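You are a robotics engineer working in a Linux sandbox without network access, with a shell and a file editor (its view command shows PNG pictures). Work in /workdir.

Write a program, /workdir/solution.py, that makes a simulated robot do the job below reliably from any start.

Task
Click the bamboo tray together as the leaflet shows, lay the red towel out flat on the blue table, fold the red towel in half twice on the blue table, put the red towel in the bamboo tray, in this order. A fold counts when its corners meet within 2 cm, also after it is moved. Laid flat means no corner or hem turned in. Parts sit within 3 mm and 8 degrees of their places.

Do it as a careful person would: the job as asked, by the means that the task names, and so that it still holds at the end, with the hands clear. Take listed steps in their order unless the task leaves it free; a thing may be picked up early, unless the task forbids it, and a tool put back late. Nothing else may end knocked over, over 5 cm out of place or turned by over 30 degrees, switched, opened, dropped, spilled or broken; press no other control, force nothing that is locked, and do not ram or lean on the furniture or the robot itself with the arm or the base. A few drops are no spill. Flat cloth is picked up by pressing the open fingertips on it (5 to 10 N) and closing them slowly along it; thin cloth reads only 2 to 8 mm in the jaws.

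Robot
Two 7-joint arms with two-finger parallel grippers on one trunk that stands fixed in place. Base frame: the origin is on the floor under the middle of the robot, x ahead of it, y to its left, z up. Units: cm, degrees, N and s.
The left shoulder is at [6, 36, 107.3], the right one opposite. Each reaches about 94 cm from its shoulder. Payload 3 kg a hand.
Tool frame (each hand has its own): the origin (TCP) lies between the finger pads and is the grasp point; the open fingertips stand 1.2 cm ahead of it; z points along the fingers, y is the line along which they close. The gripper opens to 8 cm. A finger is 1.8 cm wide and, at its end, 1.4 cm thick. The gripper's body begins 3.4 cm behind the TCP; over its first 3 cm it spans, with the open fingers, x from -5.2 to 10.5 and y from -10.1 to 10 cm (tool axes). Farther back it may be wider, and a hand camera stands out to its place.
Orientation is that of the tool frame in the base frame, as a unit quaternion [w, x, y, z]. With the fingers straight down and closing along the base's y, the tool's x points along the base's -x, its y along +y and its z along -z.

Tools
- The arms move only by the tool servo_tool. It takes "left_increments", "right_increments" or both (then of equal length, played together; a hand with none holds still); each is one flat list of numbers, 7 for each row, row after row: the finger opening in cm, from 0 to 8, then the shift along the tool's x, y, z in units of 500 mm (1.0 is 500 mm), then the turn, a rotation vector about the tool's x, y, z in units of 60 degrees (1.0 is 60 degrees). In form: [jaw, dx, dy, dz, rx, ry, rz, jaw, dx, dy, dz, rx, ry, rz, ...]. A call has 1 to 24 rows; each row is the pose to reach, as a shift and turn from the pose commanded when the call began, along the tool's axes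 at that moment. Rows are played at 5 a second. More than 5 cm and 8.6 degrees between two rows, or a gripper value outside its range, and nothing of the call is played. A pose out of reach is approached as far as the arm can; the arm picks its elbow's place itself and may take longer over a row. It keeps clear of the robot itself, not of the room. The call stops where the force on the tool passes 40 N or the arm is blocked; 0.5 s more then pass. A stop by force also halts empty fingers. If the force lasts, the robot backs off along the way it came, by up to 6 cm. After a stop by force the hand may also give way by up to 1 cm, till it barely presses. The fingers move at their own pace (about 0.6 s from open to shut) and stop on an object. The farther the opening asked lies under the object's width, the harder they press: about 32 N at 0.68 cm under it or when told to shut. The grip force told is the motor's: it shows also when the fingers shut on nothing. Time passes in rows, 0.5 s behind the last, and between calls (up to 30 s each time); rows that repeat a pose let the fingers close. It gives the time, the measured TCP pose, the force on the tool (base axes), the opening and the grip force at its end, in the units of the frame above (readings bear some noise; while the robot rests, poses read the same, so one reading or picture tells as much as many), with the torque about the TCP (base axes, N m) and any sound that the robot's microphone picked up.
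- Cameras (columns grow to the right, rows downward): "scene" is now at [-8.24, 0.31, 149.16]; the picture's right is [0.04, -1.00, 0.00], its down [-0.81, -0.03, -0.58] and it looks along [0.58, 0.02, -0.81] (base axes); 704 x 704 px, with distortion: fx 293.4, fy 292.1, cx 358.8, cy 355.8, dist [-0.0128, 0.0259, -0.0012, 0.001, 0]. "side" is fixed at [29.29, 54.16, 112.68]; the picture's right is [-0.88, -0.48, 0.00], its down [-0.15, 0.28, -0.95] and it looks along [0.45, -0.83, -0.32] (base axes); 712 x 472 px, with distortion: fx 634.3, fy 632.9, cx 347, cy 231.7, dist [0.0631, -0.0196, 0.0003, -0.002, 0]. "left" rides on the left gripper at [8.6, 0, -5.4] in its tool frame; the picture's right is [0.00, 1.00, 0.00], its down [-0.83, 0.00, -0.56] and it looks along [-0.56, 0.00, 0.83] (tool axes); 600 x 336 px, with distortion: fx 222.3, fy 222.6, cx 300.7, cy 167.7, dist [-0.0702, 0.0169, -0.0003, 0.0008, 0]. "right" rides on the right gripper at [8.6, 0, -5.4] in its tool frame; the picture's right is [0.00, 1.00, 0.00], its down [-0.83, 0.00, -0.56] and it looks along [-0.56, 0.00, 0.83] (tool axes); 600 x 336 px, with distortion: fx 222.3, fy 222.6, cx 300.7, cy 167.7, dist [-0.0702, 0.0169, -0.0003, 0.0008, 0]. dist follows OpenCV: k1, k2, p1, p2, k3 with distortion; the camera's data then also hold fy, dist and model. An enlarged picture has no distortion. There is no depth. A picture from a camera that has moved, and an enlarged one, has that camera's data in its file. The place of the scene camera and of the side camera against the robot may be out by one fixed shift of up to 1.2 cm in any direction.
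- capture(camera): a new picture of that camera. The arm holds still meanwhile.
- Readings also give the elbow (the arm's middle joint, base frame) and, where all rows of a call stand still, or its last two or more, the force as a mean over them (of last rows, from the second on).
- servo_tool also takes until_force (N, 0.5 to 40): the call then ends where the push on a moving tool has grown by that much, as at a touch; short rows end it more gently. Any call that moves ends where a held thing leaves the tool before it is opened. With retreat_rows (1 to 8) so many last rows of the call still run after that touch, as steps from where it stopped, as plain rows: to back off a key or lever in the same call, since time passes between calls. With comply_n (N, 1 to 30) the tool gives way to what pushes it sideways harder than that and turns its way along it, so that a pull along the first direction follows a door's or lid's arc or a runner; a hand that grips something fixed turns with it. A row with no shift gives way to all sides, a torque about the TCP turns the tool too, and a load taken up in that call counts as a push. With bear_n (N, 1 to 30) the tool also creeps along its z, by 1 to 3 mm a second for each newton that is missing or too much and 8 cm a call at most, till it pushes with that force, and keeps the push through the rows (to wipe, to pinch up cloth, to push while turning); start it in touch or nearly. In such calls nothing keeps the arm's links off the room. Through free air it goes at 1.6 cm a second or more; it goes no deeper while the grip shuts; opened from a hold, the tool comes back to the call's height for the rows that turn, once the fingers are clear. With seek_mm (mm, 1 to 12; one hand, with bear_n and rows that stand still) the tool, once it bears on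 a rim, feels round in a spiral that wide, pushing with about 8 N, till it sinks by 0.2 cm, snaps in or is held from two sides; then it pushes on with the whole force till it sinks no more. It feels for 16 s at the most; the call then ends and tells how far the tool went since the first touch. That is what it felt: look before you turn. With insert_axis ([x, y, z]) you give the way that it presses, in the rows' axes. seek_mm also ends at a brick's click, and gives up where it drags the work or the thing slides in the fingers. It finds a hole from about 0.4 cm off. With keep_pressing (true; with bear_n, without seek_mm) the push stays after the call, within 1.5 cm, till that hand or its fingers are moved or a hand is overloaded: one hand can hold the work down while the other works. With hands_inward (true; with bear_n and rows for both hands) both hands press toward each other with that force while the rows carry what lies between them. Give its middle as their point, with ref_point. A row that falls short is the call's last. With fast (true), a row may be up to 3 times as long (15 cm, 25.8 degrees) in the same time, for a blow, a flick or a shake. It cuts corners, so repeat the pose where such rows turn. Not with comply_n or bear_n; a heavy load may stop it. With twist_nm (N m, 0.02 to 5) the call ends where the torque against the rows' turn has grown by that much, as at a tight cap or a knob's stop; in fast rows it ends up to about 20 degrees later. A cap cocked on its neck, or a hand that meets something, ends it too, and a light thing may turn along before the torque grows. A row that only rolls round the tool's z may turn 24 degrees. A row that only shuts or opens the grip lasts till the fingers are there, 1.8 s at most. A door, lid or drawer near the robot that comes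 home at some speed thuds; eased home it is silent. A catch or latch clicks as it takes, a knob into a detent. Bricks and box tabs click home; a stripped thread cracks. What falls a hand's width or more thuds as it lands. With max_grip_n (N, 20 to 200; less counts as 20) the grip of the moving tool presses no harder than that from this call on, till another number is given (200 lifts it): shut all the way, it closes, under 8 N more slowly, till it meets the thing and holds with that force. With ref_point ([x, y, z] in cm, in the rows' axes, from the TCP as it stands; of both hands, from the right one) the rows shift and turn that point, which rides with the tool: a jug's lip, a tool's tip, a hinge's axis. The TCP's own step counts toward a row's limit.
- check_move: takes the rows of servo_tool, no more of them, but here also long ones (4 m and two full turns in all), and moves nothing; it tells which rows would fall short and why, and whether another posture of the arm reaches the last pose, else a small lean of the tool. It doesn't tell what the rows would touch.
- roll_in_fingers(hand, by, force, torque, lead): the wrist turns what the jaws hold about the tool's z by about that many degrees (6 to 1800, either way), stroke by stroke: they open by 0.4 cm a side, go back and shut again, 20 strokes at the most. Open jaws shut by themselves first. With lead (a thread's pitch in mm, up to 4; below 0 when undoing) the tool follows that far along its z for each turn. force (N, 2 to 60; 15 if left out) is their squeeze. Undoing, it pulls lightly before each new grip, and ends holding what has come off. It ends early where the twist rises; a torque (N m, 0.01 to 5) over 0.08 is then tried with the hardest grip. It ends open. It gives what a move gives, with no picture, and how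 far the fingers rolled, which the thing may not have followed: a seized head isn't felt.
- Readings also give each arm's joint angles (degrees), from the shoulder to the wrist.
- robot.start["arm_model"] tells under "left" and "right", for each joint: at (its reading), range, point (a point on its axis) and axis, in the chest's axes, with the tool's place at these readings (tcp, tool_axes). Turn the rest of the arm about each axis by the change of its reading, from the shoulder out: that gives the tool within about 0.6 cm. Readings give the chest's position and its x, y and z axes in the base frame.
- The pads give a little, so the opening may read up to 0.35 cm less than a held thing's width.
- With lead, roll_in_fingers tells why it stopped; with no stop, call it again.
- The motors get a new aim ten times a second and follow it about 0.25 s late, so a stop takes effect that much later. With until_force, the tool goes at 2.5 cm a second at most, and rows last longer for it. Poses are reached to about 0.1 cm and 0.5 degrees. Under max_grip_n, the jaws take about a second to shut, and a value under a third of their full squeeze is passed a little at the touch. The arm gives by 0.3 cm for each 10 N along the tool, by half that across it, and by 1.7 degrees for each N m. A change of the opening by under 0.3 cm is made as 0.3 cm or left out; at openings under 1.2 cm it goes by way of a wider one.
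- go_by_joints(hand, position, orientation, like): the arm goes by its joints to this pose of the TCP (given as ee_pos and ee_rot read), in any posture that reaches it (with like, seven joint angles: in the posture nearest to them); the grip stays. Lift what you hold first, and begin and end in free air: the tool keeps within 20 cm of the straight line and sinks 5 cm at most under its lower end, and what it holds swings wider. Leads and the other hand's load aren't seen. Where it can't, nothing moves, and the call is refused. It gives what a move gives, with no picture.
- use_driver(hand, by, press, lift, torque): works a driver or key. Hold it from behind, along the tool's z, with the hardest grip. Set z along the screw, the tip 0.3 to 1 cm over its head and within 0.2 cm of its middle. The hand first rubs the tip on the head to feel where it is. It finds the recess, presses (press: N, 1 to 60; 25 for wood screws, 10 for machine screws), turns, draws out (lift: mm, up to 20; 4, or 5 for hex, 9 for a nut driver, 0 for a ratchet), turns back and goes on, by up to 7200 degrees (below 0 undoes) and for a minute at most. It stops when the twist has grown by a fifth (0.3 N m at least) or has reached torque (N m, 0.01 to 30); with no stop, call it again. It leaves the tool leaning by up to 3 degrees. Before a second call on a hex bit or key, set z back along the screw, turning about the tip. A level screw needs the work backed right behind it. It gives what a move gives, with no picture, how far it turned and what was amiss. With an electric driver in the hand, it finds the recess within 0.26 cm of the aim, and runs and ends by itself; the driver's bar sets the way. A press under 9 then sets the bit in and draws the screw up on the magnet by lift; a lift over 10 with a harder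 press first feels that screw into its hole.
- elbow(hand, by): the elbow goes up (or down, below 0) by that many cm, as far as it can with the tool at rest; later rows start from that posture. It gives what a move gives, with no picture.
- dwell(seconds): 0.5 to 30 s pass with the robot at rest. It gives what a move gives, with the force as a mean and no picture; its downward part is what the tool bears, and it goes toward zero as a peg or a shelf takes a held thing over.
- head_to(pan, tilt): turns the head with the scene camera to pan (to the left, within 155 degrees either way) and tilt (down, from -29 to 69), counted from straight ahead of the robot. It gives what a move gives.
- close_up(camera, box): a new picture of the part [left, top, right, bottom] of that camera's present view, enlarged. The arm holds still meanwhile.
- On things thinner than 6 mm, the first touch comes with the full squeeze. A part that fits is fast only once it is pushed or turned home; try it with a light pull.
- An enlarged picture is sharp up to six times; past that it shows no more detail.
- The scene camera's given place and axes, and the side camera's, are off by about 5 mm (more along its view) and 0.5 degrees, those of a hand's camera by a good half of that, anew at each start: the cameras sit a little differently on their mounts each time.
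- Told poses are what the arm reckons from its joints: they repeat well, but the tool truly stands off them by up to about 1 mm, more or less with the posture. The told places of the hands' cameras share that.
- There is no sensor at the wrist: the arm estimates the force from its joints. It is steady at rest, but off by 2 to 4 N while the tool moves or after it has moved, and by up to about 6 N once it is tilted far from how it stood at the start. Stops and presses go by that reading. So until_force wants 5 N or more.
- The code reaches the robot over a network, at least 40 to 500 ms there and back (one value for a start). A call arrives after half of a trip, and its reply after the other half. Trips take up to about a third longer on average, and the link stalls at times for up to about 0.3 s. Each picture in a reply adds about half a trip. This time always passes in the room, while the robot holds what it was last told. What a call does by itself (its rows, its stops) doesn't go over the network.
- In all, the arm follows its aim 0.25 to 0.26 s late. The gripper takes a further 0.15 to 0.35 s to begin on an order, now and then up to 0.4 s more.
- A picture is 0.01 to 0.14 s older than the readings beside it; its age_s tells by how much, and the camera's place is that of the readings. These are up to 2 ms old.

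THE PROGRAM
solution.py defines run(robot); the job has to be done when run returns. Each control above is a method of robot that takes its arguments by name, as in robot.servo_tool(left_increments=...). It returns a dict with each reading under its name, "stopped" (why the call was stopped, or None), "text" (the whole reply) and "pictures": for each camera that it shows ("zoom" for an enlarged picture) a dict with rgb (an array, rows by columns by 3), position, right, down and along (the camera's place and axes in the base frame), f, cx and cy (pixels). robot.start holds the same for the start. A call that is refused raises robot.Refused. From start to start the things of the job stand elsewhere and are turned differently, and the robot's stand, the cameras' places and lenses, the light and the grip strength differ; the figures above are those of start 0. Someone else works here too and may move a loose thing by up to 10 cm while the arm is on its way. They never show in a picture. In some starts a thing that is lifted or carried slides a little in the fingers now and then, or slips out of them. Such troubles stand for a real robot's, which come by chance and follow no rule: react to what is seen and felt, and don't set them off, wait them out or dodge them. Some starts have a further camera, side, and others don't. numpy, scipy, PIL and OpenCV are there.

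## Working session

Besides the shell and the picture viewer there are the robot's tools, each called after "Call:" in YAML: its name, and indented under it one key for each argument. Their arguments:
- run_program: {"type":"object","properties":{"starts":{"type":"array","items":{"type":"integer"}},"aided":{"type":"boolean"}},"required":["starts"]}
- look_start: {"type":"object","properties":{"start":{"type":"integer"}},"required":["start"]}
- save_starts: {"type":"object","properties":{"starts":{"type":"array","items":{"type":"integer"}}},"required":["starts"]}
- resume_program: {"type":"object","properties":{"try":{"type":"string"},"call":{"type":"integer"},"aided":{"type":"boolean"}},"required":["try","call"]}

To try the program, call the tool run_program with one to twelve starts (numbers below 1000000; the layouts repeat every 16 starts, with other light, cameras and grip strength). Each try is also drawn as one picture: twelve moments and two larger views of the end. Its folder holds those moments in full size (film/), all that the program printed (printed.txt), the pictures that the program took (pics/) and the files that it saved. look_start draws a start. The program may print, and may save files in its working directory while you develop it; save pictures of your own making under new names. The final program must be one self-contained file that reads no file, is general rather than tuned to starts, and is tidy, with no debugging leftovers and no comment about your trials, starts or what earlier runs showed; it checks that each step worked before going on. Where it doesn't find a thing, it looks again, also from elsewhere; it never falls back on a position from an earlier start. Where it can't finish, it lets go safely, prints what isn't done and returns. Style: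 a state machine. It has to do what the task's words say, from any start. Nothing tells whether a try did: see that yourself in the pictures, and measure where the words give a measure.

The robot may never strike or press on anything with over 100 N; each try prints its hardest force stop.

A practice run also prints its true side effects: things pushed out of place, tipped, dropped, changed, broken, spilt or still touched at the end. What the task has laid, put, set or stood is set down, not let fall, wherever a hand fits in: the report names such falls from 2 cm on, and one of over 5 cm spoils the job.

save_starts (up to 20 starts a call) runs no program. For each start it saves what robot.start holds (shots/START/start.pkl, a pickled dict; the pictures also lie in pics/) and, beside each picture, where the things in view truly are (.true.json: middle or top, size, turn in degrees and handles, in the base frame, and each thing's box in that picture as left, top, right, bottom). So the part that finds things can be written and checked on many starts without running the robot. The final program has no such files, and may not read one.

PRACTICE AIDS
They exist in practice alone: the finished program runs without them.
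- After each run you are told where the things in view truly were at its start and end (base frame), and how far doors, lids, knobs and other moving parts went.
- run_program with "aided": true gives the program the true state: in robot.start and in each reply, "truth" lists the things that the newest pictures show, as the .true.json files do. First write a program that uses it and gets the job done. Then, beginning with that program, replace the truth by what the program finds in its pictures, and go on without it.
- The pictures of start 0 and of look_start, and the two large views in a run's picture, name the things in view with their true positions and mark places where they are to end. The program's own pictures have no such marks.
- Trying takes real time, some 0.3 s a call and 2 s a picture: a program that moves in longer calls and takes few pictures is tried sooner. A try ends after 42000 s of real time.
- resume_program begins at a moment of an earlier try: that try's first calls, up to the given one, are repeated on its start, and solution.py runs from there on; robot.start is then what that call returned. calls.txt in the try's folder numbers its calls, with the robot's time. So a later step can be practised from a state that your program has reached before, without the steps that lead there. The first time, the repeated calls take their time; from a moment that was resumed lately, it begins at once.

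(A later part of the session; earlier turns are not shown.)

```bash
cd /workdir && cat src/i_towel.py
```

```text
# ---------------------------------------------------------------- the towel

LENGTH, WIDTH = 49.9, 35.4      # of the towel
LOW = TOP + 0.7                 # fingertips just above flat cloth
PINCH = 4.5                     # opening of the fingers for a pinch
OVERHANG = 2.0                  # so much cloth beyond the table's edge lets a finger get under it
SCOOP = 45                      # lean of the hands that take cloth at the table's edge
OUTWARD, ACROSS, ALONG = (0, 180), (90, 90), (180, 180)


class Hold(collections.namedtuple("Hold", "middle way span headings lean splay", defaults=[0])):
    """Both hands on the towel: the middle between their fingertips, the bearing and the distance from the
    right hand to the left, their cameras' headings counted from that bearing, how their wrists lean together
    and how far each leans away from the other."""

    def pose(self, hand):
        outward = SIDE[hand] * toward(self.way)
        return (motion(np.r_[self.middle + self.span / 2 * outward, np.cross(Z, self.lean)])
                @ tips_at(0 * X, self.way + self.headings[HANDS.index(hand)], self.splay * outward))

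    def poses(self):
        return {hand: self.pose(hand) for hand in HANDS}

    def strain(self):
        return sum(strain(hand, self.pose(hand)) for hand in HANDS)

    def at(self, x=None, y=None, z=None, **changes):
        middle = [old if new is None else new for old, new in zip(self.middle, (x, y, z))]
        return self._replace(middle=np.array(middle), **changes)

    def __repr__(s): return "Hold(%s way %.0f span %.1f %s lean %s)" % (s.middle, s.way, s.span, s.headings, s.lean[:2])  #DEV
    def towards(self, other, count=4):
        """Holds that lead evenly to another one."""
        return [Hold(*(np.add(a, np.subtract(b, a) * k / count) for a, b in zip(self, other)))
                for k in range(1, count + 1)]


def easiest(hold):
    """A pinch that leans about the fingers' closing line, no more than the reach asks for."""
    side = toward(hold.way + hold.headings[0])
    return min((hold.at(z=LOW + abs(lean) / 65, lean=lean * side) for lean in (0, 8, -8, 15, -15, 21, -21)),
               key=lambda option: option.strain() + np.linalg.norm(option.lean) / 100)


class Laundry(Workplace):
    """The states that lay the towel flat, fold it and put it in the tray."""

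    towel = None                # its outline at the last look
    folds = 0
    tugs = 0                    # how often it was smoothed since it was laid down

    @property
    def middle(self):
        """Where, along the table, both hands reach the towel best."""
        return 0.73 * self.front - 21

    def see_towel(self):
        self.arms.park(jaw=PINCH)
        view = self.eyes.scene((self.front - 8, self.front + 58), (self.middle - 34, self.middle + 58))
        self.towel = Outline(view, self.table)
        log("  towel", view.n, self.towel.area / LENGTH / WIDTH, self.towel.sides, self.towel.flaws, self.towel.dent)  #DEV
        log("   seen", self.towel.corners[:, :2].ravel(), "true", *true_towel(view))  #DEV
        return self.towel

    def lead(self, *holds, step=3.0, **options):
        """Carry the towel through holds."""
        arrived = self.arms.follow({hand: [hold.pose(hand) for hold in holds] for hand in HANDS}, step, **options)
        if any(self.arms.jaw[hand] == 0 and self.arms.width(hand) < 0.1 for hand in HANDS):
            raise Trouble("the towel has slipped out of the fingers")
        if not arrived and "until_force" not in options:
            raise Trouble("the hands do not get through with the towel")

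    def pinch(self, goals, slack=None):
        """Press open fingertips on the cloth, push it together by the slack, and shut them."""
        arms = self.arms
        arms.travel({hand: raised(goal, 7) for hand, goal in goals.items()}, jaw=PINCH)
        waiting = dict(goals)
        for _ in range(3):
            arms.follow({hand: [goal] for hand, goal in waiting.items()}, step=3)
            pushed = {hand: shift(*(slack[hand] if slack else ())) @ arms.pose(hand) for hand in waiting}
            arms.play({hand: [(PINCH, arms.pose(hand))] * 3 + [(opening, pushed[hand]) for opening in (PINCH, 2.5, 0)]
                       for hand in waiting}, bear_n=8)
            log("  pinch", [(h, tips(arms.pose(h)), arms.width(h)) for h in waiting])  #DEV
            waiting = {hand: goal for hand, goal in waiting.items() if arms.width(hand) < 0.1}
            if not waiting:
                return
            arms.follow({hand: [raised(goal, 2)] * 5 for hand, goal in waiting.items()}, jaw=PINCH)
        raise Trouble("the towel does not come up in the fingers")

    def let_go(self, hands, way):
        """Open a little and stroke the pinched ridge out along the way the cloth was drawn."""
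        self.arms.grip(hands, 1.6)
        self.arms.follow({hand: [shift(*(4 * way + 0.5 * Z)) @ self.arms.pose(hand)] for hand in hands}, step=1.5)
        self.arms.rise(hands, 12)

    def draw_towel_aside(self):
        """Draw the towel to the left by its left edge, to bare what lies under it."""
        cloth = self.see_towel().cloth
        strip = cloth[(np.abs(cloth[:, 0] - np.median(cloth[:, 0])) < 3) & on_table(self.table, cloth, 1)]
        if strip[:, 1].min() > self.table[1, 3] + 20 or strip[:, 1].max() > self.table[1, 3] + 62:
            raise Trouble(f"the {self.kind} is not in sight")
        goal = tips_at((strip[:, 0].mean(), strip[:, 1].max() - 3.5, LOW), 180)
        self.pinch({"left": goal})
        self.arms.move("left", raised(goal, 0.6), shift(0, 11, 0.6) @ goal, shift(0, 12, 0) @ goal, step=2.5)
        self.let_go(["left"], Y)
        return self.find_parts

    def tray_square(self, y):
        """The tray's pose near the table's front with its length along it, reached by the least turn."""
        return shift(self.front + 14.5, y, TOP) @ turn(Z, wrap(90, bearing(self.tray[:3, 0]), 180))

    def bring_tray(self, y):
        """Slide the tray to such a pose unless it stands there; tells whether it did."""
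        self.arms.park()
        self.follow_tray()
        there = np.all(apart(self.tray, self.tray_square(y)) < [1.5, 3])
        if not there:
            self.slide_tray(self.tray_square(y))
        return there

    def clear_table(self):
        """Move the tray to the right, out of the towel's way."""
        self.bring_tray(max(self.table[1, 3] - TABLE_SIZE[1] / 2 + 18, self.middle - 52))
        return self.judge_towel

    def lies_open(self):
        """Whether all four corners show, with no more than wrinkles between them."""
        towel = self.towel
        sides = np.roll(towel.sides, towel.first) - [LENGTH, WIDTH] * 2
        seen = on_table(self.table, towel.corners, 0.8)
        return (np.all((sides < 2.5) & (sides > -6)) and towel.flaws[seen].max(initial=0) < 6.5
                and towel.area > 0.87 * LENGTH * WIDTH)

    def lies_folded(self):
        """Whether the outline is that of the folds made so far, with its front over the table's edge."""
        towel, depth = self.towel, WIDTH / self.folds
        size = np.ptp(towel.rim[:, :2], axis=0) - [depth, LENGTH / 2]
        log("  folded?", size, towel.area / (depth * LENGTH / 2), self.front - towel.rim[:, 0].max() + depth)  #DEV
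        return np.all(np.abs(size) < 3) and towel.area > 0.85 * depth * LENGTH / 2

    def judge_towel(self):
        """Go on from how the towel lies."""
        self.see_towel()
        if self.folds and self.lies_folded():
            return self.fold_again if self.folds == 1 else self.stow
        self.folds = 0
        if not self.lies_open():
            return self.spread
        if not on_table(self.table, self.towel.rim, 0.4).all() or self.crease_hold().strain() > 0.3:
            return self.drag
        slack = max(slack for slack, _ in self.lines())
        log("  slack", np.array([slack for slack, _ in self.lines()]), self.tugs)  #DEV
        if slack < 0.9 + 0.1 * self.tugs and self.towel.dent < 1.8:
            return self.fold
        return self.smooth if self.tugs < 8 else self.spread

    def holds_at(self, points, headings):
        """Both ways to share two points of the cloth between the hands, each with its cost."""
        usable = self.towel.cloth[on_table(self.table, self.towel.cloth, 2)]
        near = [point if on_table(self.table, point, 0.5) else usable[np.linalg.norm(usable - point, axis=1).argmin()]
                for point in points]
        for left, right in (near, near[::-1]):
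            hold = easiest(Hold((left + right) / 2, wrap(bearing(left - right), 90), np.linalg.norm(left - right),
                                headings, 0 * X))
            yield (4 * hold.strain() + (abs(hold.way - 90) / 105) ** 6 + 9 * (hold.span < 12)
                   + np.linalg.norm(np.subtract(near, points)) / 2), hold

    def corner_points(self, side, along, across):
        """Points just inside both corners of a side."""
        a, b = self.towel.corners[[side, (side + 1) % 4]]
        edge = unit(b - a)
        return [a + along * edge + across * np.cross(Z, edge), b - along * edge + across * np.cross(Z, edge)]

    def lines(self):
        """Lines along and across the open towel: how much is lost in wrinkles, and two points near the ends."""
        towel = self.towel
        for k, size in enumerate((LENGTH, WIDTH)):
            a, b, c, d = np.roll(towel.corners, -towel.first - k, 0)
            for share in (2.5 / (LENGTH + WIDTH - size), 0.5, 1 - 2.5 / (LENGTH + WIDTH - size)):
                start, way = a + (d - a) * share, unit(b + (c - b) * share - a - (d - a) * share)
                along = (towel.cloth - start)[np.abs((towel.cloth - start) @ np.cross(Z, way)) < 0.6] @ way
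                yield size - np.ptp(along), [start + (along.min() + 2.2) * way, start + (along.max() - 2.2) * way]

    def tug(self, hold, goal):
        """Press the fingertips on the cloth and slide it along with them."""
        arms = self.arms
        arms.travel(hold.at(z=TOP + 7).poses(), jaw=1.3)
        self.lead(hold)
        arms.play({hand: [(1.3, arms.pose(hand))] * 3 for hand in HANDS}, bear_n=V.press)
        z = np.mean([tips(arms.pose(hand))[2] for hand in HANDS])
        steps = int(np.clip(max(apart(hold.pose(hand), goal.pose(hand)) @ [0.7, 0.15] for hand in HANDS) + 3, 4, 24))
        holds = hold.at(z=z).towards(goal.at(z=z), steps)
        arms.play({hand: [(1.3, step.pose(hand)) for step in holds] for hand in HANDS}, bear_n=V.press)
        log("  tugged", z, [(tips(arms.pose(h)), arms.force(h)) for h in HANDS])  #DEV
        arms.rise(HANDS, 8)

    def smooth(self):
        """Pull the wrinkles out of the line that has most of them."""
        options = [(cost - slack, hold, slack) for slack, points in self.lines()
                   for headings in (ACROSS, OUTWARD) for cost, hold in self.holds_at(points, headings)]
        _, hold, slack = min(options, key=lambda item: item[0])
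        log("  smooth", slack, hold)  #DEV
        self.tugs += 1
        self.tug(hold, hold.at(span=hold.span + slack + 0.8))
        return self.judge_towel

    def drag(self):
        """Draw the open towel, by the side that leads, toward where it is folded."""
        towel, target = self.towel, np.array([self.front + 20.5, self.middle + 6, TOP])
        middle, edges = towel.corners.mean(0), np.roll(towel.corners, -1, 0) - towel.corners
        side = np.argmin(np.cross(Z, edges / towel.sides[:, None]) @ (target - middle))
        swing = wrap(90 - bearing(edges[towel.first] - edges[towel.first + 2]), 0, 180)
        options = []
        for headings in (ACROSS, OUTWARD):
            for cost, hold in self.holds_at(self.corner_points(side, 2.5, 2.2), headings):
                goal = hold.at(*carry(shift(*target) @ turn(Z, swing), hold.middle - middle), way=hold.way + swing)
                goal = easiest(goal.at(span=hold.span + 0.5))
                options.append((cost + 4 * goal.strain(), hold, goal))
        cost, hold, goal = min(options, key=lambda item: item[0])
        log("  drag", cost, hold, goal)  #DEV
        if cost > 8:
            return self.spread
        self.tug(hold, goal)
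        return self.judge_towel

    def corner_hold(self):
        """The best hold for lifting the towel: a long side, within reach, whose corners lie clean."""
        towel, options = self.towel, []
        for side, length in enumerate(towel.sides):
            ends = [side, (side + 1) % 4]
            merit = (length + 5 * abs(unit(np.diff(towel.corners[ends], axis=0)[0])[0])) / 3 - np.minimum(towel.flaws[ends], 15).sum() / 10
            inset, headings = ((V.along, V.across), V.headings) if length > 33 else ((2.0, 3.0), OUTWARD)
            options += [(cost - merit, hold) for cost, hold in self.holds_at(self.corner_points(side, *inset), headings)]
        log("  corners", np.array([cost for cost, _ in options]))  #DEV
        return min(options, key=lambda item: item[0])[1]

    def spread(self):
        """Lift the towel by two corners, draw them apart and lay it down toward the robot."""
        arms = self.arms
        hold, self.tugs = self.corner_hold(), 0
        log("  hold", hold)  #DEV
        slack = PINCH / 2 * (hold.headings == ACROSS)
        self.pinch(hold.poses(), {hand: -SIDE[hand] * slack * toward(hold.way) for hand in HANDS})
        hold = hold.at(z=TOP + 12, span=hold.span - 2 * slack - 1)
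        high = hold.at(self.front + 26, self.middle + 5 + V.dy, TOP + 37, way=90, lean=-30 * X)
        self.lead(hold, *hold.towards(high))
        self.lead(high.at(span=LENGTH - 3), step=0.25, until_force=5)
        high = high.at(self.front + 42, span=np.linalg.norm(tips(arms.pose("left")) - tips(arms.pose("right"))) - V.ease,
                       lean=-42 * X)
        log("  stretched", high.span, arms.width("left"), arms.width("right"), arms.force("left"), arms.force("right"))  #DEV
        self.lead(high, rest=4)
        low = high.at(self.front + 8.5, z=LOW + 0.6, lean=-8 * X)
        self.lead(*high.towards(low), low.at(self.front + 5.5, lean=0 * X), step=2.5)
        low = low.at(self.front + 5.5, z=LOW, lean=0 * X)
        if hold.headings == OUTWARD:
            self.let_go(HANDS, -X)
        else:
            V.release(self, low)
        return self.judge_towel

    def crease_hold(self):
        """The hold at both ends of the flat towel's short middle line."""
        towel, first = self.towel, self.towel.first
        ends = [(towel.corners[k] + towel.corners[(k + 1) % 4]) / 2 for k in (first, first + 2)]
        right, left = sorted((towel.rim[np.linalg.norm(towel.rim - end, axis=1).argmin()] for end in ends),
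                             key=lambda end: end @ toward(20))
        way = bearing(left - right)
        return Hold((left + right) / 2 + (LOW + 0.25 - TOP) * Z, way, np.linalg.norm(left - right) - 5, ALONG, -16 * toward(way))

    def fold(self):
        """Lift the towel by its short middle line till both halves hang, and lay them down sideways."""
        hold = self.crease_hold()
        self.pinch(hold.poses())
        hold = hold.at(z=TOP + 26.5)
        high = hold.at(self.front - OVERHANG + WIDTH / 2, self.middle + 19, way=0, lean=-16 * X - 8 * Y)
        self.lead(hold)
        self.lead(*hold.towards(high))
        self.lead(high.at(y=self.middle - 10.5, z=LOW + 0.1), high.at(y=self.middle - 12.5, z=LOW + 0.1))
        self.let_go(HANDS, -Y)
        self.folds = 1
        return self.judge_towel

    def scoop(self):
        """Get a finger of each hand under the cloth that overhangs the table, and shut the other down on it."""
        arms, (left, right) = self.arms, self.towel.corners[:2, 1]
        across, opening = turn(Y, -SCOOP)[:3, 0], 5.0

        def under(x, z, opening=opening):
            return Hold(np.array([self.front + x, (left + right) / 2, TOP + z]) + across * opening / 2, 90,
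                        left - right - 4.6, OUTWARD, -SCOOP * X)

        clear = min(-3.2, self.towel.rim[:, 0].min() - self.front - 1.2)
        arms.travel(under(clear, 16).at(lean=0 * X).poses(), jaw=opening)
        arms.follow({hand: [pose] for hand, pose in under(clear, 12).poses().items()})
        for hand, like in zip(HANDS, ([25, 0, 12, 160, -120, 30, 63], [8, 20, 40, 140, -103, 45, 46])):
            log("  posture", hand, np.round(arms.reading[hand + "_joint angles"]), apart(arms.pose(hand), under(clear, 12).pose(hand)))  #DEV
            if V.like: arms.repose(hand, under(clear, 12).pose(hand), like)
        self.lead(under(clear, -2.6), under(-0.5, -2.6), under(-0.4, 0.2), under(0.8, 0.9), step=1.5)
        V.peek(self)  #DEV
        openings = [*np.arange(opening - 0.8, 1.25, -0.8), 0, 0, 0]
        arms.play({hand: [(now, under(0.8, 0.9, before).pose(hand)) for before, now in zip([opening] + openings, openings)]
                   for hand in HANDS})
        log("  clamped", [(arms.width(h), arms.force(h)) for h in HANDS])  #DEV
        V.peek(self)  #DEV
        hold = under(0, 5, 0)
        self.lead(hold)
        return hold

    def fold_again(self):
        """Take the front edge, hang the back edge over the table's edge, and fold the one onto the other."""
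        taken = self.front + 0.8 - (self.towel.corners[2:, 0].mean() - WIDTH)
        free, x = WIDTH - taken, self.front
        hold = self.scoop()
        up = hold.at(x + 3, z=TOP + free + 2.5, lean=-10 * X)
        self.lead(up)
        self.lead(up.at(x - 4.5, lean=0 * X), step=1.5, rest=3)
        out = hold.at(x - OVERHANG + free - V.out, z=TOP + 6, lean=0 * X)
        self.lead(out.at(x - 4.5, z=TOP + free - 5), out.at(x + 5, z=TOP + free - 6), out.at(x + 19, z=TOP + 19), out, step=2.5)
        log("  out", taken, *true_towel(self.eyes.scene((x - 8, x + 36), (self.middle - 22, self.middle + 22))))  #DEV
        end = x - OVERHANG + taken + V.back
        self.lead(hold.at(x - OVERHANG + WIDTH / 2, z=TOP + free - WIDTH / 2 - 0.4, lean=-SCOOP / 2 * X),
                  hold.at(end + 3, z=TOP + 4.5), hold.at(end, z=TOP + 1.7), step=2.5)
        self.arms.grip(HANDS, 1.3)
        self.lead(hold.at(end - 4, z=TOP + 4.5), hold.at(end - 4, z=TOP + 14), step=1.5)
        self.folds = 2
        return self.judge_towel

    def stow(self):
        """Bring the tray up, take the folded towel by its open edges and lay it in."""
        if not self.bring_tray(self.towel.corners[:2, 1].mean() - 32.5):
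            return self.judge_towel
        hold, (x, y, _) = self.scoop(), spot(self.tray)
        high = hold.at(z=TOP + 24, lean=-20 * X)
        self.lead(high, high.at(x + 10, y), rest=4)
        low = high.at(x - 4.5, y, TOP + 2.4, lean=-2 * X)
        self.lead(high.at(x + 10, y, TOP + 17.5), low, step=2)
        self.arms.grip(HANDS, 1.6)
        self.lead(low.at(x - 7.3), low.at(x - 7.3, z=TOP + 14), step=1.5)
        self.see_towel()
        return None

    def put_towel_down(self):
        """Lower cloth that a hand still holds onto the table, and let go of it."""
        arms = self.arms
        holding = [hand for hand in HANDS if arms.jaw[hand] == 0 and arms.width(hand) >= 0.1]
        arms.follow({hand: [raised(arms.pose(hand), 6)] for hand in HANDS}, step=3)
        if holding:
            now = np.mean([tips(arms.pose(hand)) for hand in holding], 0)
            for goal in ([self.front + 24, self.middle + 8, max(now[2], TOP + 26)], [self.front + 12, self.middle + 8, TOP + 3]):
                paths = {hand: [motion(np.r_[tips(pose) + goal - now, -slant(pose)]) @ shift(*-tips(pose)) @ pose]
                         for hand in holding for pose in [arms.pose(hand)]}
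                arms.follow(paths, step=3)
                now = np.array(goal)
            arms.grip(holding, PINCH)
            arms.rise(holding, 12)
```

```bash
cd /workdir && cat src/a_geo.py src/e_arms.py src/z_job.py
```

```text
"""Click the bamboo tray together, lay the towel flat, fold it twice and put it in the tray.

Lengths are in cm, angles in degrees; a pose is a 4 x 4 matrix in the base frame.
"""
import collections
import itertools
import re

import cv2
import numpy as np
from scipy.optimize import least_squares
from scipy.spatial.transform import Rotation

X, Y, Z = np.eye(3)
HANDS = ("left", "right")
SIDE = {"left": 1, "right": -1}
TOP = 74.0                      # height of the table top
TABLE_SIZE = (72.4, 130.4)       # its blue face
RIM = 2.5                       # height of the tray's rim
FLOOR = 0.6                     # height of its floor and of its slots' floors
TIP = 1.2                       # the fingertips stand this far ahead of the TCP


class Trouble(Exception):
    """A step did not work out."""


# ---------------------------------------------------------------- geometry

def unit(v):
    return np.asarray(v, float) / np.linalg.norm(v)


def shift(x=0.0, y=0.0, z=0.0):
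    pose = np.eye(4)
    pose[:3, 3] = x, y, z
    return pose


def turn(axis, degrees):
    pose = np.eye(4)
    pose[:3, :3] = Rotation.from_rotvec(unit(axis) * degrees, degrees=True).as_matrix()
    return pose


def motion(six):
    """The pose for a shift and a rotation vector."""
    pose = shift(*six[:3])
    pose[:3, :3] = Rotation.from_rotvec(np.radians(six[3:])).as_matrix()
    return pose


def difference(a, b):
    """Shift and rotation vector that lead from pose a to pose b, in the axes of a."""
    step = inverse(a) @ b
    return np.r_[step[:3, 3], Rotation.from_matrix(step[:3, :3]).as_rotvec(degrees=True)]


def apart(a, b):
    """Distance and angle between two poses."""
    return np.linalg.norm(difference(a, b).reshape(2, 3), axis=1)


def inverse(pose):
    return np.linalg.inv(pose)


def carry(pose, points):
    return np.asarray(points, float) @ pose[:3, :3].T + pose[:3, 3]


def spot(pose):
    return pose[:3, 3].copy()


def placed(pose, point):
    """The same orientation at another point."""
    return shift(*(np.asarray(point) - spot(pose))) @ pose


def bearing(v):
    return np.degrees(np.arctan2(v[1], v[0]))


def toward(degrees):
    return turn(Z, degrees)[:3, 0]


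def wrap(degrees, middle=0.0, period=360.0):
    return (degrees - middle + period / 2) % period + middle - period / 2


def grid(*axes):
    return np.stack(np.meshgrid(*axes, indexing="ij"), -1).reshape(-1, len(axes))


# ---------------------------------------------------------------- arms

def hand_at(point, heading, lean=0.0):
    """Fingers down, the camera on the side of the heading; with lean the wrist moves to that side."""
    return shift(*point) @ turn(Z, heading) @ turn(X, 180) @ turn(Y, -lean)


def tips_at(point, heading, lean=np.zeros(3)):
    """The fingertips at a point; lean is a level vector, in degrees, along which the wrist leans over."""
    return motion(np.r_[point, np.cross(Z, lean)]) @ hand_at(TIP * Z, heading)


def tips(pose):
    return carry(pose, TIP * Z)


def raised(pose, height):
    return shift(0, 0, height) @ pose


def shoulder(hand):
    return np.array([6.0, 36.0 * SIDE[hand], 107.3])


def slant(pose):
    """The rotation vector that tips a tool from straight down to its direction."""
    axis = np.cross(-Z, pose[:3, 2])
    return unit(axis + 1e-9 * X) * np.degrees(np.arccos(np.clip(-pose[2, 2], -1, 1)))


def winding(hand, pose):
    """How far the wrist is wound outward from the camera facing its shoulder; about -120 to 210 is in reach."""
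    upright = motion(np.r_[0, 0, 0, -slant(pose)]) @ pose
    return wrap(-SIDE[hand] * (bearing(upright[:3, 0]) - bearing(shoulder(hand) - spot(pose))), 45)


def strain(hand, pose):
    """Zero for a pose that the arm reaches with ease, about 1 at its limits."""
    stretch = np.linalg.norm(carry(pose, -21 * Z) - shoulder(hand))
    return (max(0, stretch - 72, 31 - stretch) / 5) ** 2 + max(0, (abs(winding(hand, pose) - 45) - 120) / 35) ** 2


def fingers(opening):
    inner = opening / 2
    return [Prism([(-1.05, side * y, z) for y, z in ((inner, TIP), (inner + 1.4, TIP), (inner + 2.6, -3.4), (inner, -3.4))],
                  2.1 * X) for side in (1, -1)]


def hand_shape(opening):
    return Shape([box((-5.2, 5.2), (-10.1, 10.1), (-10, -3.4)), box((5, 10.5), (-2.5, 2.5), (-10, -3.4)),
                  box((-5.5, 5.5), (-5.5, 5.5), (-28, -10)), *fingers(opening)], pitch=0.8)


def gap(shape, pose, others):
    """The least distance from a shape to other things (shape, pose); below zero where they overlap."""
    least = np.inf
    for other, other_pose in others:
        between = inverse(other_pose) @ pose
        least = min(least, other.distance(carry(between, shape.points)).min(),
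                    shape.distance(carry(inverse(between), other.points)).min())
    return least


class Arms:
    """Moves the hands through poses of the base frame."""

    def __init__(self, robot):
        self.robot, self.reading = robot, robot.start
        self.jaw = dict.fromkeys(HANDS, 8.0)
        self.clicks = 0             # how often something was heard to click home

    def pose(self, hand):
        pose = shift(*self.reading[hand + "_ee_pos"])
        pose[:3, :3] = Rotation.from_quat(np.roll(self.reading[hand + "_ee_rot"], -1)).as_matrix()
        return pose

    def width(self, hand):
        return self.reading[hand + "_gripper_width"]

    def force(self, hand):
        return np.array(self.reading[hand + "_wrist_force"])

    def increments(self, plan):
        return {hand + "_increments": [float(value) for jaw, pose in rows
                                       for value in (jaw, *difference(self.pose(hand), pose) / np.repeat([50, 60], 3))]
                for hand, rows in plan.items()}

    def play(self, plan, **options):
        """One call of rows (opening, pose) for each hand in the plan; tells whether it ran to its end."""
        self.reading = self.robot.servo_tool(**self.increments(plan), **options)
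        self.jaw.update({hand: rows[-1][0] for hand, rows in plan.items()})
        self.clicks += bool(re.search("heard:.*(snap|click)", self.reading["text"]))
        note(self, plan, options)  #DEV
        return not self.reading["stopped"]

    def follow(self, paths, step=4.5, jaw=None, rest=0, **options):
        """Lead hands through their lists of poses, all together; tells whether they arrived."""
        self.jaw.update({hand: jaw for hand in paths if jaw is not None})
        limits = np.array([step, 20.0 if step > 5 else 8.0])
        if step > 5:
            options["fast"] = True
        waypoints = list(zip(*paths.values()))
        while waypoints:
            now, rows = [self.pose(hand) for hand in paths], []
            for goals in waypoints:
                count = max(1, *(int(np.ceil((apart(a, b) / limits).max() - 0.05)) for a, b in zip(now, goals)))
                rows += [[a @ motion(difference(a, b) * (k + 1) / count) for a, b in zip(now, goals)]
                         for k in range(count)]
                now = goals
            rows += rows[-1:] * rest if len(rows) + rest <= 24 else []
            rows, waypoints = rows[:24], rows[24:]
            plan = {hand: [(self.jaw[hand], row[k]) for row in rows] for k, hand in enumerate(paths)}
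            if not self.play(plan, **options):
                return False
            slack = [6, 20] if waypoints else [0.8, 3]
            if any(np.any(apart(self.pose(hand), plan[hand][-1][1]) > slack) for hand in paths):
                return False
        return True

    def move(self, hand, *poses, **options):
        return self.follow({hand: poses}, **options)

    def rise(self, hands, height, **options):
        return self.follow({hand: [raised(self.pose(hand), height)] for hand in hands}, **options)

    def grip(self, hands, opening, **options):
        self.play({hand: [(opening, self.pose(hand))] for hand in hands}, **options)

    def route(self, hand, goal, height):
        """Poses up to a height, across with the wrist unwinding the way it can, and down to the goal."""
        start = self.pose(hand)
        a, b = (np.r_[spot(pose)[:2], max(height, pose[2, 3]), slant(pose), winding(hand, pose)] for pose in (start, goal))
        poses = []
        for share in np.linspace(0, 1, 4):
            state = a + (b - a) * share
            heading = bearing(shoulder(hand) - state[:3]) - SIDE[hand] * state[6]
            poses.append(motion(state[:6]) @ hand_at((0, 0, 0), heading))
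        return poses + [goal]

    def travel(self, goals, height=TOP + 16, step=9.0, jaw=None):
        """Bring hands to poses in free air, changing an arm's posture if it falls short."""
        if not self.follow({hand: self.route(hand, goal, height) for hand, goal in goals.items()}, step, jaw, rest=1):
            if self.reading["stopped"]:
                raise Trouble("a hand was stopped on its way: " + self.reading["stopped"])
        for hand, goal in goals.items():
            if np.any(apart(self.pose(hand), goal) > [0.8, 3]) and not self.move(hand, goal):
                self.rise([hand], max(0, height + 6 - self.pose(hand)[2, 3]))
                self.repose(hand, raised(goal, max(0, height + 6 - goal[2, 3])))
                if not self.move(hand, goal):
                    raise Trouble(f"the {hand} hand does not reach its goal")

    def repose(self, hand, goal, like=None):
        """Go to a pose by the joints, which frees an arm from an awkward posture."""
        w_last = Rotation.from_matrix(goal[:3, :3]).as_quat()
        try:
            self.reading = self.robot.go_by_joints(hand=hand, position=spot(goal).tolist(),
                                                   orientation=np.roll(w_last, 1).tolist(), **({"like": like} if like else {}))
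            note(self, {}, "joints")  #DEV
        except self.robot.Refused as refusal:
            raise Trouble(f"the {hand} arm finds no posture: {refusal}")

    def park(self, hands=HANDS, jaw=None):
        """Take hands out to the sides, clear of the table and of the scene camera's view."""
        goals = {hand: hand_at((35, 50 * SIDE[hand], 108), 180) for hand in hands}
        away = {hand: goal for hand, goal in goals.items() if np.any(apart(self.pose(hand), goal) > [1, 3])}
        if away:
            self.travel(away, TOP + 22, jaw=jaw)
        for hand, goal in goals.items():
            easy = np.array([27, -42, 0, 155, 0, 67, 26]) * [SIDE[hand], 1, 1, 1, 1, 1, SIDE[hand]]
            if SIDE[hand] * self.reading[hand + "_elbow"][1] < 27 or np.abs(self.reading[hand + "_joint angles"] - easy).max() > 60:
                log("  elbow", hand, self.reading[hand + "_elbow"], self.reading[hand + "_joint angles"])  #DEV
                self.repose(hand, goal, easy.tolist())


# ---------------------------------------------------------------- the job

class Job(Assembly, Laundry):
    """The state machine: each state is a method that gives the next state, or None at the end."""

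    calibrated = False

    def carry_on(self):
        """Go on with the first step that is not done yet."""
        if not self.calibrated:
            return self.look_round
        if len(self.seated) < len(SITES):
            return self.find_parts
        return self.clear_table

    def recover(self):
        """Put down what the hands hold and take them out of the way."""
        if len(self.seated) < len(SITES):
            self.put_part_down()
        else:
            self.put_towel_down()
        self.arms.park(jaw=8.0)
        return self.carry_on

    def work(self):
        state, visits = self.carry_on, collections.Counter()
        while state:
            key = state.__name__, len(self.seated)
            visits[key] += 1
            if state != self.carry_on: log("==", *key)  #DEV
            if visits[key] > LIMIT:
                break
            try:
                state = state()
            except (Trouble, self.arms.robot.Refused) as trouble:
                print(f"{state.__name__}: {trouble}")
                log("TROUBLE", trouble)  #DEV
                state = self.recover


LIMIT = 9


def run(robot):
    Job(robot).work()
```

```bash
cd /workdir && cat src/d_find.py src/f_eyes.py src/g_place.py
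```

```text
# ---------------------------------------------------------------- finding things

def cells(x, y, step, height=0.0):
    return grid(np.arange(*x, step), np.arange(*y, step), [height])


def on_table(table, points, margin=0.0):
    local = carry(inverse(table), points)
    return (np.abs(local[..., 0] - TABLE_SIZE[0] / 2) < TABLE_SIZE[0] / 2 - margin) & (
        np.abs(local[..., 1]) < TABLE_SIZE[1] / 2 - margin)


def patches(view, wanted, height, step, join=1):
    """Connected patches of a mask on the level plane at a height, as points, largest first."""
    xs, ys = np.arange(15, 120, step), np.arange(-90, 90, step)
    points = grid(xs, ys, [height]).reshape(len(xs), len(ys), 3)
    mask = wanted(points, view.project(points)).astype(np.uint8)
    count, labels = cv2.connectedComponents(cv2.morphologyEx(mask, cv2.MORPH_CLOSE, disc(join)))
    return sorted((points[labels == k] for k in range(1, count)), key=len, reverse=True)


def find_table(view):
    """The table's pose: its origin is the middle of its front edge."""
    return search(view, TABLE, [shift(0, 0, TOP)], cells((20, 60), (-35, 35), 0.7), view.colour("table"), 0.7)


def find_leaflet(view, table):
    poses = [table @ turn(Z, yaw) for yaw in np.arange(-24, 25, 3.0)]
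    return search(view, LEAFLET, poses, cells((28, 62), (-42, 42), 1.0), view.colour("paper"), 1.0)


def find_tray(view, table):
    colour = view.colour("tray")
    found = patches(view, lambda p, uv: (sample(colour, uv) > 0.5) & on_table(table, p, 2.5), TOP + RIM / 2, 0.5)
    if not found:
        return None, 0.0
    (x, y), _, yaw = cv2.minAreaRect(found[0][:, :2].astype(np.float32))
    poses = [shift(x, y, TOP) @ turn(Z, yaw + quarter + extra) for quarter in range(0, 360, 90) for extra in (-3, 0, 3)]
    return search(view, TRAY, poses, cells((-4, 4.1), (-4, 4.1), 0.5), colour, 0.5, count=2)


def resting(kind, lying, yaw, floor=TOP):
    """The pose of a part whose middle is over the base origin, standing or lying on its side."""
    shape = SHAPES[kind]
    height = shape.high[1] if lying else shape.middle[2]
    return shift(0, 0, floor + height) @ turn(Z, yaw) @ turn(X, (94 if kind == "rail" else 90) * lying) @ shift(*-shape.middle)


def middle_of(kind, pose):
    return carry(pose, SHAPES[kind].middle)


def is_lying(pose):
    return pose[2, 2] < 0.7


def covered(view, things, margin):
    """A mask of the pixels that known things (shape, pose) take up, with a margin in pixels."""
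    mask = np.zeros(view.light.shape, np.uint8)
    for shape, pose in things:
        for prism in shape.prisms:
            corners = view.project(carry(pose, prism.corners))
            cv2.fillConvexPoly(mask, cv2.convexHull(np.rint(np.clip(corners, -9999, 9999)).astype(np.int32)), 1)
    return cv2.dilate(mask, disc(margin)) > 0


def towel_mask(view, scale):
    """The red of the towel and the cream lines in it, but not dark things that lie on it."""
    red = cv2.morphologyEx((view.colour("towel") > 0.5).astype(np.uint8), cv2.MORPH_OPEN, disc(1))
    around = blur(view.light * red, 2 * scale) / (blur(red.astype(np.float32), 2 * scale) + 1e-6)
    lines = (view.light > around + 0.1) | (view.colour("towel") > 0.2)
    return (cv2.morphologyEx(red, cv2.MORPH_CLOSE, disc(1.2 * scale)) > 0) & lines


def in_tray(tray, points, margin=0.0):
    local = carry(inverse(tray), points)
    return (np.abs(local[..., 0]) < 14.4 - margin) & (np.abs(local[..., 1]) < 11 - margin)


def part_colour(view, kind, point, floor):
    """Where a view has the colour of a part; in the tray, that is whatever differs from the bamboo."""
    if floor < TOP + FLOOR / 2:
        return view.colour(kind, view.scale(point))
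    around = view.project(point + cells((-8, 8), (-8, 8), 0.5))
    red, light = (image - np.median(sample(image, around)) for image in (view.red, view.light))
    return ramp(2 * np.abs(red) + np.maximum(-light, 0), 0.2, 0.4)


def find_part(view, kind, middle, floor, region, others):
    """The likeliest pose of a kind of part in a region of a floor, and its score; others are known things."""
    scale = view.scale(middle)
    unexplained = ~covered(view, others, 3)
    free = unexplained & ~towel_mask(view, scale)
    colour = part_colour(view, kind, middle, floor) * free
    edges = blur(np.abs(view.grain(1)) * free, 0.6 * scale)
    hint = (blur(colour, 1) > 0.5) & (edges > 0.06)
    if kind == "block":
        hint |= (edges > 0.15) & free & (view.colour("table") > 0.5)
    found = [(None, 0.0)]
    for lying in (False, True):
        poses = [resting(kind, lying, yaw, floor) for yaw in range(0, 360 if lying else 180, 5)]
        for patch in patches(view, lambda points, uv: sample(hint, uv) & region(points),
                             middle_of(kind, poses[0])[2], 0.45, 3)[:5]:
            if len(patch) > 15:
                found.append(search(view, SHAPES[kind], poses, patch * [1, 1, 0], colour, 0.45, 3, (), unexplained))
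    return max(found, key=lambda item: item[1])


class Outline:
    """The towel as it shows from above: its area, its four outermost corners in turn and how it fills them."""

    def __init__(self, view, table, height=TOP, step=0.25):
        xs, ys = np.arange(table[0, 3] - 12, table[0, 3] + 72, step), np.arange(-85, 85, step)
        points = grid(xs, ys, [height]).reshape(len(xs), len(ys), 3)
        uv = view.project(points).astype(np.float32)
        red, blue = (cv2.remap(view.colour(name).astype(np.float32), uv, None, cv2.INTER_LINEAR) > 0.5
                     for name in ("towel", "table"))
        red = cv2.morphologyEx(red.astype(np.uint8), cv2.MORPH_OPEN, disc(1))
        hem = (cv2.dilate(red, disc(1.3 / step)) > 0) & ~blue & on_table(table, points, 0.4)
        mask = cv2.morphologyEx(red | hem, cv2.MORPH_CLOSE, disc(0.8 / step))
        rims, _ = cv2.findContours(mask, cv2.RETR_EXTERNAL, cv2.CHAIN_APPROX_NONE)
        rim = max(rims, key=cv2.contourArea, default=None)
        if rim is None or cv2.contourArea(rim) * step ** 2 < 60:
            raise Trouble("the towel is not in sight")
        self.cloth = points[cv2.drawContours(0 * mask, [rim], 0, 1, -1) > 0]
        self.rim = points[rim[:, 0, 1], rim[:, 0, 0]]
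        self.area = len(self.cloth) * step ** 2
        yaw = wrap(cv2.minAreaRect(self.rim[:, :2].astype(np.float32))[2], 0, 90)
        self.corners = np.array([self.rim[np.argmax(self.rim @ toward(yaw + way))] for way in (135, 225, 315, 45)])
        self.sides = np.linalg.norm(np.roll(self.corners, -1, 0) - self.corners, axis=1)
        self.first = int(self.sides[1::2].sum() > self.sides[::2].sum())        # the first long side
        within = np.linalg.norm(self.cloth - self.corners[:, None], axis=2) < 7
        self.flaws = np.abs(within.sum(1) * step ** 2 - 43)
        self.dent = -Prism(self.corners - Z * 50, Z * 100).distance(self.rim).min()


# ---------------------------------------------------------------- cameras

class Eyes:
    """Takes pictures and keeps what is learnt about each camera: its mounting error and the table's tint."""

    def __init__(self, robot, arms):
        self.robot, self.arms = robot, arms
        self.error = {camera: np.zeros(6) for camera in ("scene", *HANDS)}
        self.tint, self.full = {}, dict(robot.start["pictures"])

    def aim_head(self, pan, tilt):
        self.robot.head_to(pan=pan, tilt=tilt)
        self.full["scene"] = self.robot.capture(camera="scene")["pictures"]["scene"]

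    def take(self, camera, corners=None):
        height, width = self.full[camera]["rgb"].shape[:2]
        corners = np.clip([0, 0, width, height] if corners is None else corners, 0, [width, height] * 2)
        reply = self.robot.close_up(camera=camera, box=[int(value) for value in corners])
        view = View(reply["pictures"]["zoom"], self.error[camera], self.tint.get(camera))
        self.tint[camera] = view.tint
        keep(self, camera, view, reply)  #DEV
        return view

    def scene(self, x, y):
        """The scene camera's view of a stretch of the table."""
        uv = View(self.full["scene"], self.error["scene"], np.zeros(2)).project(grid(x, y, (TOP, TOP + 6)))
        return self.take("scene", np.r_[uv.min(0), uv.max(0)])

    def hand(self, hand):
        self.arms.reading = self.robot.dwell(seconds=0.5)
        return self.take(hand, (70, 0, 530, 258))


def looking_at(point, distance, heading, lean):
    """The pose of a hand whose camera has a point in the middle of its picture."""
    pose = hand_at((0, 0, 0), heading, lean)
    return placed(pose, np.asarray(point) - carry(pose, np.array([8.6, 0, -5.4]) + distance * np.array([-0.37, 0, 0.93])))


# ---------------------------------------------------------------- the workplace

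# The leaflet's steps: the part and where it sits in the tray's frame.
SITES = [("board", shift(15.4, 0, FLOOR) @ turn(Z, 90)),
         ("block", shift(-15.4, 0, FLOOR) @ turn(Z, 90)),
         ("rail", shift(0, 11.7, RIM)),
         ("rail", shift(0, -11.7, RIM))]
SURE = 1.0                      # score of a thing that is seen well
HALF_TURN = turn(Z, 180)


class Workplace:
    """What is known of the table and the things on it, and the states that find them."""

    def __init__(self, robot):
        self.arms = Arms(robot)
        self.eyes = Eyes(robot, self.arms)
        self.table = self.leaflet = self.tray = None
        self.seated = []            # indices of the sites that are done
        self.loose = []             # (kind, pose) of the parts on the table, the next one first
        self.held = None            # pose of the held part in the frame of the right tool

    @property
    def front(self):
        return self.table[0, 3]

    def seated_parts(self):
        return [(SHAPES[SITES[k][0]], self.tray @ SITES[k][1]) for k in self.seated]

    def surroundings(self, loose):
        return [(BEHIND_LEAFLET, self.leaflet)] + [(SHAPES[kind], pose) for kind, pose in loose]

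    def own_hand(self):
        return Shape(fingers(self.arms.width("right")), pitch=2), self.arms.pose("right")

    def look_round(self):
        """Find the table, the leaflet and the tray with the scene camera."""
        self.arms.park(jaw=8.0)
        for pan, tilt in ((0, 42), (-12, 46), (8, 38)):
            self.eyes.aim_head(pan, tilt)
            view = self.eyes.scene((26, 118), (-84, 74))
            self.table, table_score = find_table(view)
            self.leaflet, _ = find_leaflet(view, self.table)
            self.tray, tray_score = find_tray(view, self.table)
            log("table", table_score, spot(self.table), "tray", tray_score)  #DEV
            if table_score > 0.5 and tray_score > SURE:
                return self.calibrate
        raise Trouble("the table and the tray are not in sight")

    def tray_in(self, view, hidden_by=()):
        """The tray's pose in a view, near its last one or as far off as someone may have moved it."""
        found = [search(view, TRAY, [self.tray @ turn(Z, yaw) for yaw in np.linspace(-1.5 * reach, 1.5 * reach, count)],
                        cells((-reach, reach + 0.1), (-reach, reach + 0.1), step), view.colour("tray"), step, 1, hidden_by)
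                 for reach, count, step in ((2, 5, 0.25), (12, 13, 0.6))]
        pose, score = max(found, key=lambda item: item[1])
        log("  tray in view", view.n, score, difference(self.tray, pose)[[0, 1, 5]], versus(view, "tray", pose))  #DEV
        if score < SURE:
            raise Trouble("the tray is not where it was")
        return pose

    def follow_tray(self):
        """Check with the scene camera whether the tray still stands where it did."""
        x, y, _ = spot(self.tray)
        pose = self.tray_in(self.eyes.scene((x - 30, x + 30), (y - 30, y + 30)), self.seated_parts())
        if np.any(apart(pose, self.tray) > [0.8, 2]):
            self.tray = pose

    def calibrate(self):
        """Learn the mounting errors of the right hand's camera and the scene camera from the tray."""
        views, middle = [], np.minimum(spot(self.tray), [66, 99, 99])
        for distance, heading, lean, aside in ((40, 180, -10, (0, 4)), (28, 100, -15, (0, 0)),
                                               (28, 260, 10, (0, 0)), (20, 320, 0, (-8, 0))):
            self.arms.travel({"right": looking_at(middle + [*aside, RIM], distance, heading, lean)})
            views.append((self.eyes.hand("right"), [self.own_hand()]))
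        self.tray = self.tray_in(*views[0])
        numbers, shares = fit(lambda n: [(view, view.told @ motion(n[:6]), TRAY, slid(self.tray, n[6:]), hidden)
                                         for view, hidden in views],
                              np.array([0.3, 0.3, 0.5, 0.35, 0.35, 0.35, 1, 1, 2]), (16, 10, 6, 4, 2.5, 1.5))
        log("calibrated", numbers[:6], np.array(shares), versus(views[0][0], "tray", slid(self.tray, numbers[6:])))  #DEV
        if min(shares) < 0.5:
            return self.look_round
        self.eyes.error["right"], self.tray = numbers[:6], slid(self.tray, numbers[6:])
        self.arms.park(["right"])
        view = self.eyes.scene((26, 118), (-84, 74))
        numbers, shares = fit(lambda n: [(view, view.told @ motion(n[:6]), shape, pose, ()) for shape, pose in
                                         ((TRAY, self.tray), (TABLE, slid(self.table, n[6:])))],
                              np.array([0.9, 0.9, 0.9, 0.5, 0.5, 0.5, 2, 2, 0.2]), (9, 6, 4, 2.5, 1.5))
        log("scene", numbers[:6], np.array(shares), spot(slid(self.table, numbers[6:])))  #DEV
        if shares[0] < 0.5:
            return self.look_round
        self.eyes.error["scene"], self.table = numbers[:6], slid(self.table, numbers[6:])
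        view.camera = view.told @ motion(numbers[:6])
        self.leaflet, _ = find_leaflet(view, self.table)
        self.calibrated = True
        return self.carry_on

    def way_is_clear(self, goal):
        way = np.r_[spot(goal)[:2] - spot(self.tray)[:2], wrap(bearing(goal[:3, 0]) - bearing(self.tray[:3, 0]))]
        others = self.surroundings(self.loose)
        least = min(1.5, gap(TRAY, self.tray, others) - 0.1)
        return all(gap(TRAY, slid(self.tray, way * share), others) > least for share in np.linspace(0.1, 1, 10))

    def slide_tray(self, goal):
        """Take the tray by a side (its rail, once that is on) and slide it to a pose."""
        arms = self.arms
        grips = [shift(*spot(SITES[k][1])) @ hand_at((0, 0, 3.0 if k in self.seated else -0.2), heading)
                 for k in (2, 3) for heading in (0, 180)]
        swing = wrap(bearing(goal[:3, 0]) - bearing(self.tray[:3, 0]))
        others = self.surroundings(self.loose)

        def cost(grip):
            wound = abs(winding("right", goal @ grip) - winding("right", self.tray @ grip) - swing) > 120
            return 9 * wound + sum(strain("right", tray @ grip) + max(0, 1 - gap(hand_shape(4), tray @ grip, others))
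                                   for tray in (self.tray, goal))

        grip = min(grips, key=cost)
        arms.travel({"right": raised(self.tray @ grip, 14)}, jaw=4.5)
        self.tray = self.tray_in(self.eyes.hand("right"), [self.own_hand(), *self.seated_parts()])
        arms.move("right", raised(self.tray @ grip, 3))
        if not arms.move("right", self.tray @ grip, step=1.5, until_force=10):
            raise Trouble("the hand does not get down to the tray")
        arms.grip(["right"], 0)
        if abs(arms.width("right") - 1.4) > 0.35:
            raise Trouble("the tray is not in the fingers")
        way = np.r_[spot(goal)[:2] - spot(self.tray)[:2], wrap(bearing(goal[:3, 0]) - bearing(self.tray[:3, 0]))]
        arms.move("right", *(slid(self.tray, way * share) @ grip for share in np.linspace(0.1, 1, 10)), step=2)
        self.tray = slid(self.tray, way)
        arms.grip(["right"], 4.5)
        arms.rise(["right"], 14)
        self.tray = self.tray_in(self.eyes.hand("right"), [self.own_hand(), *self.seated_parts()])
```

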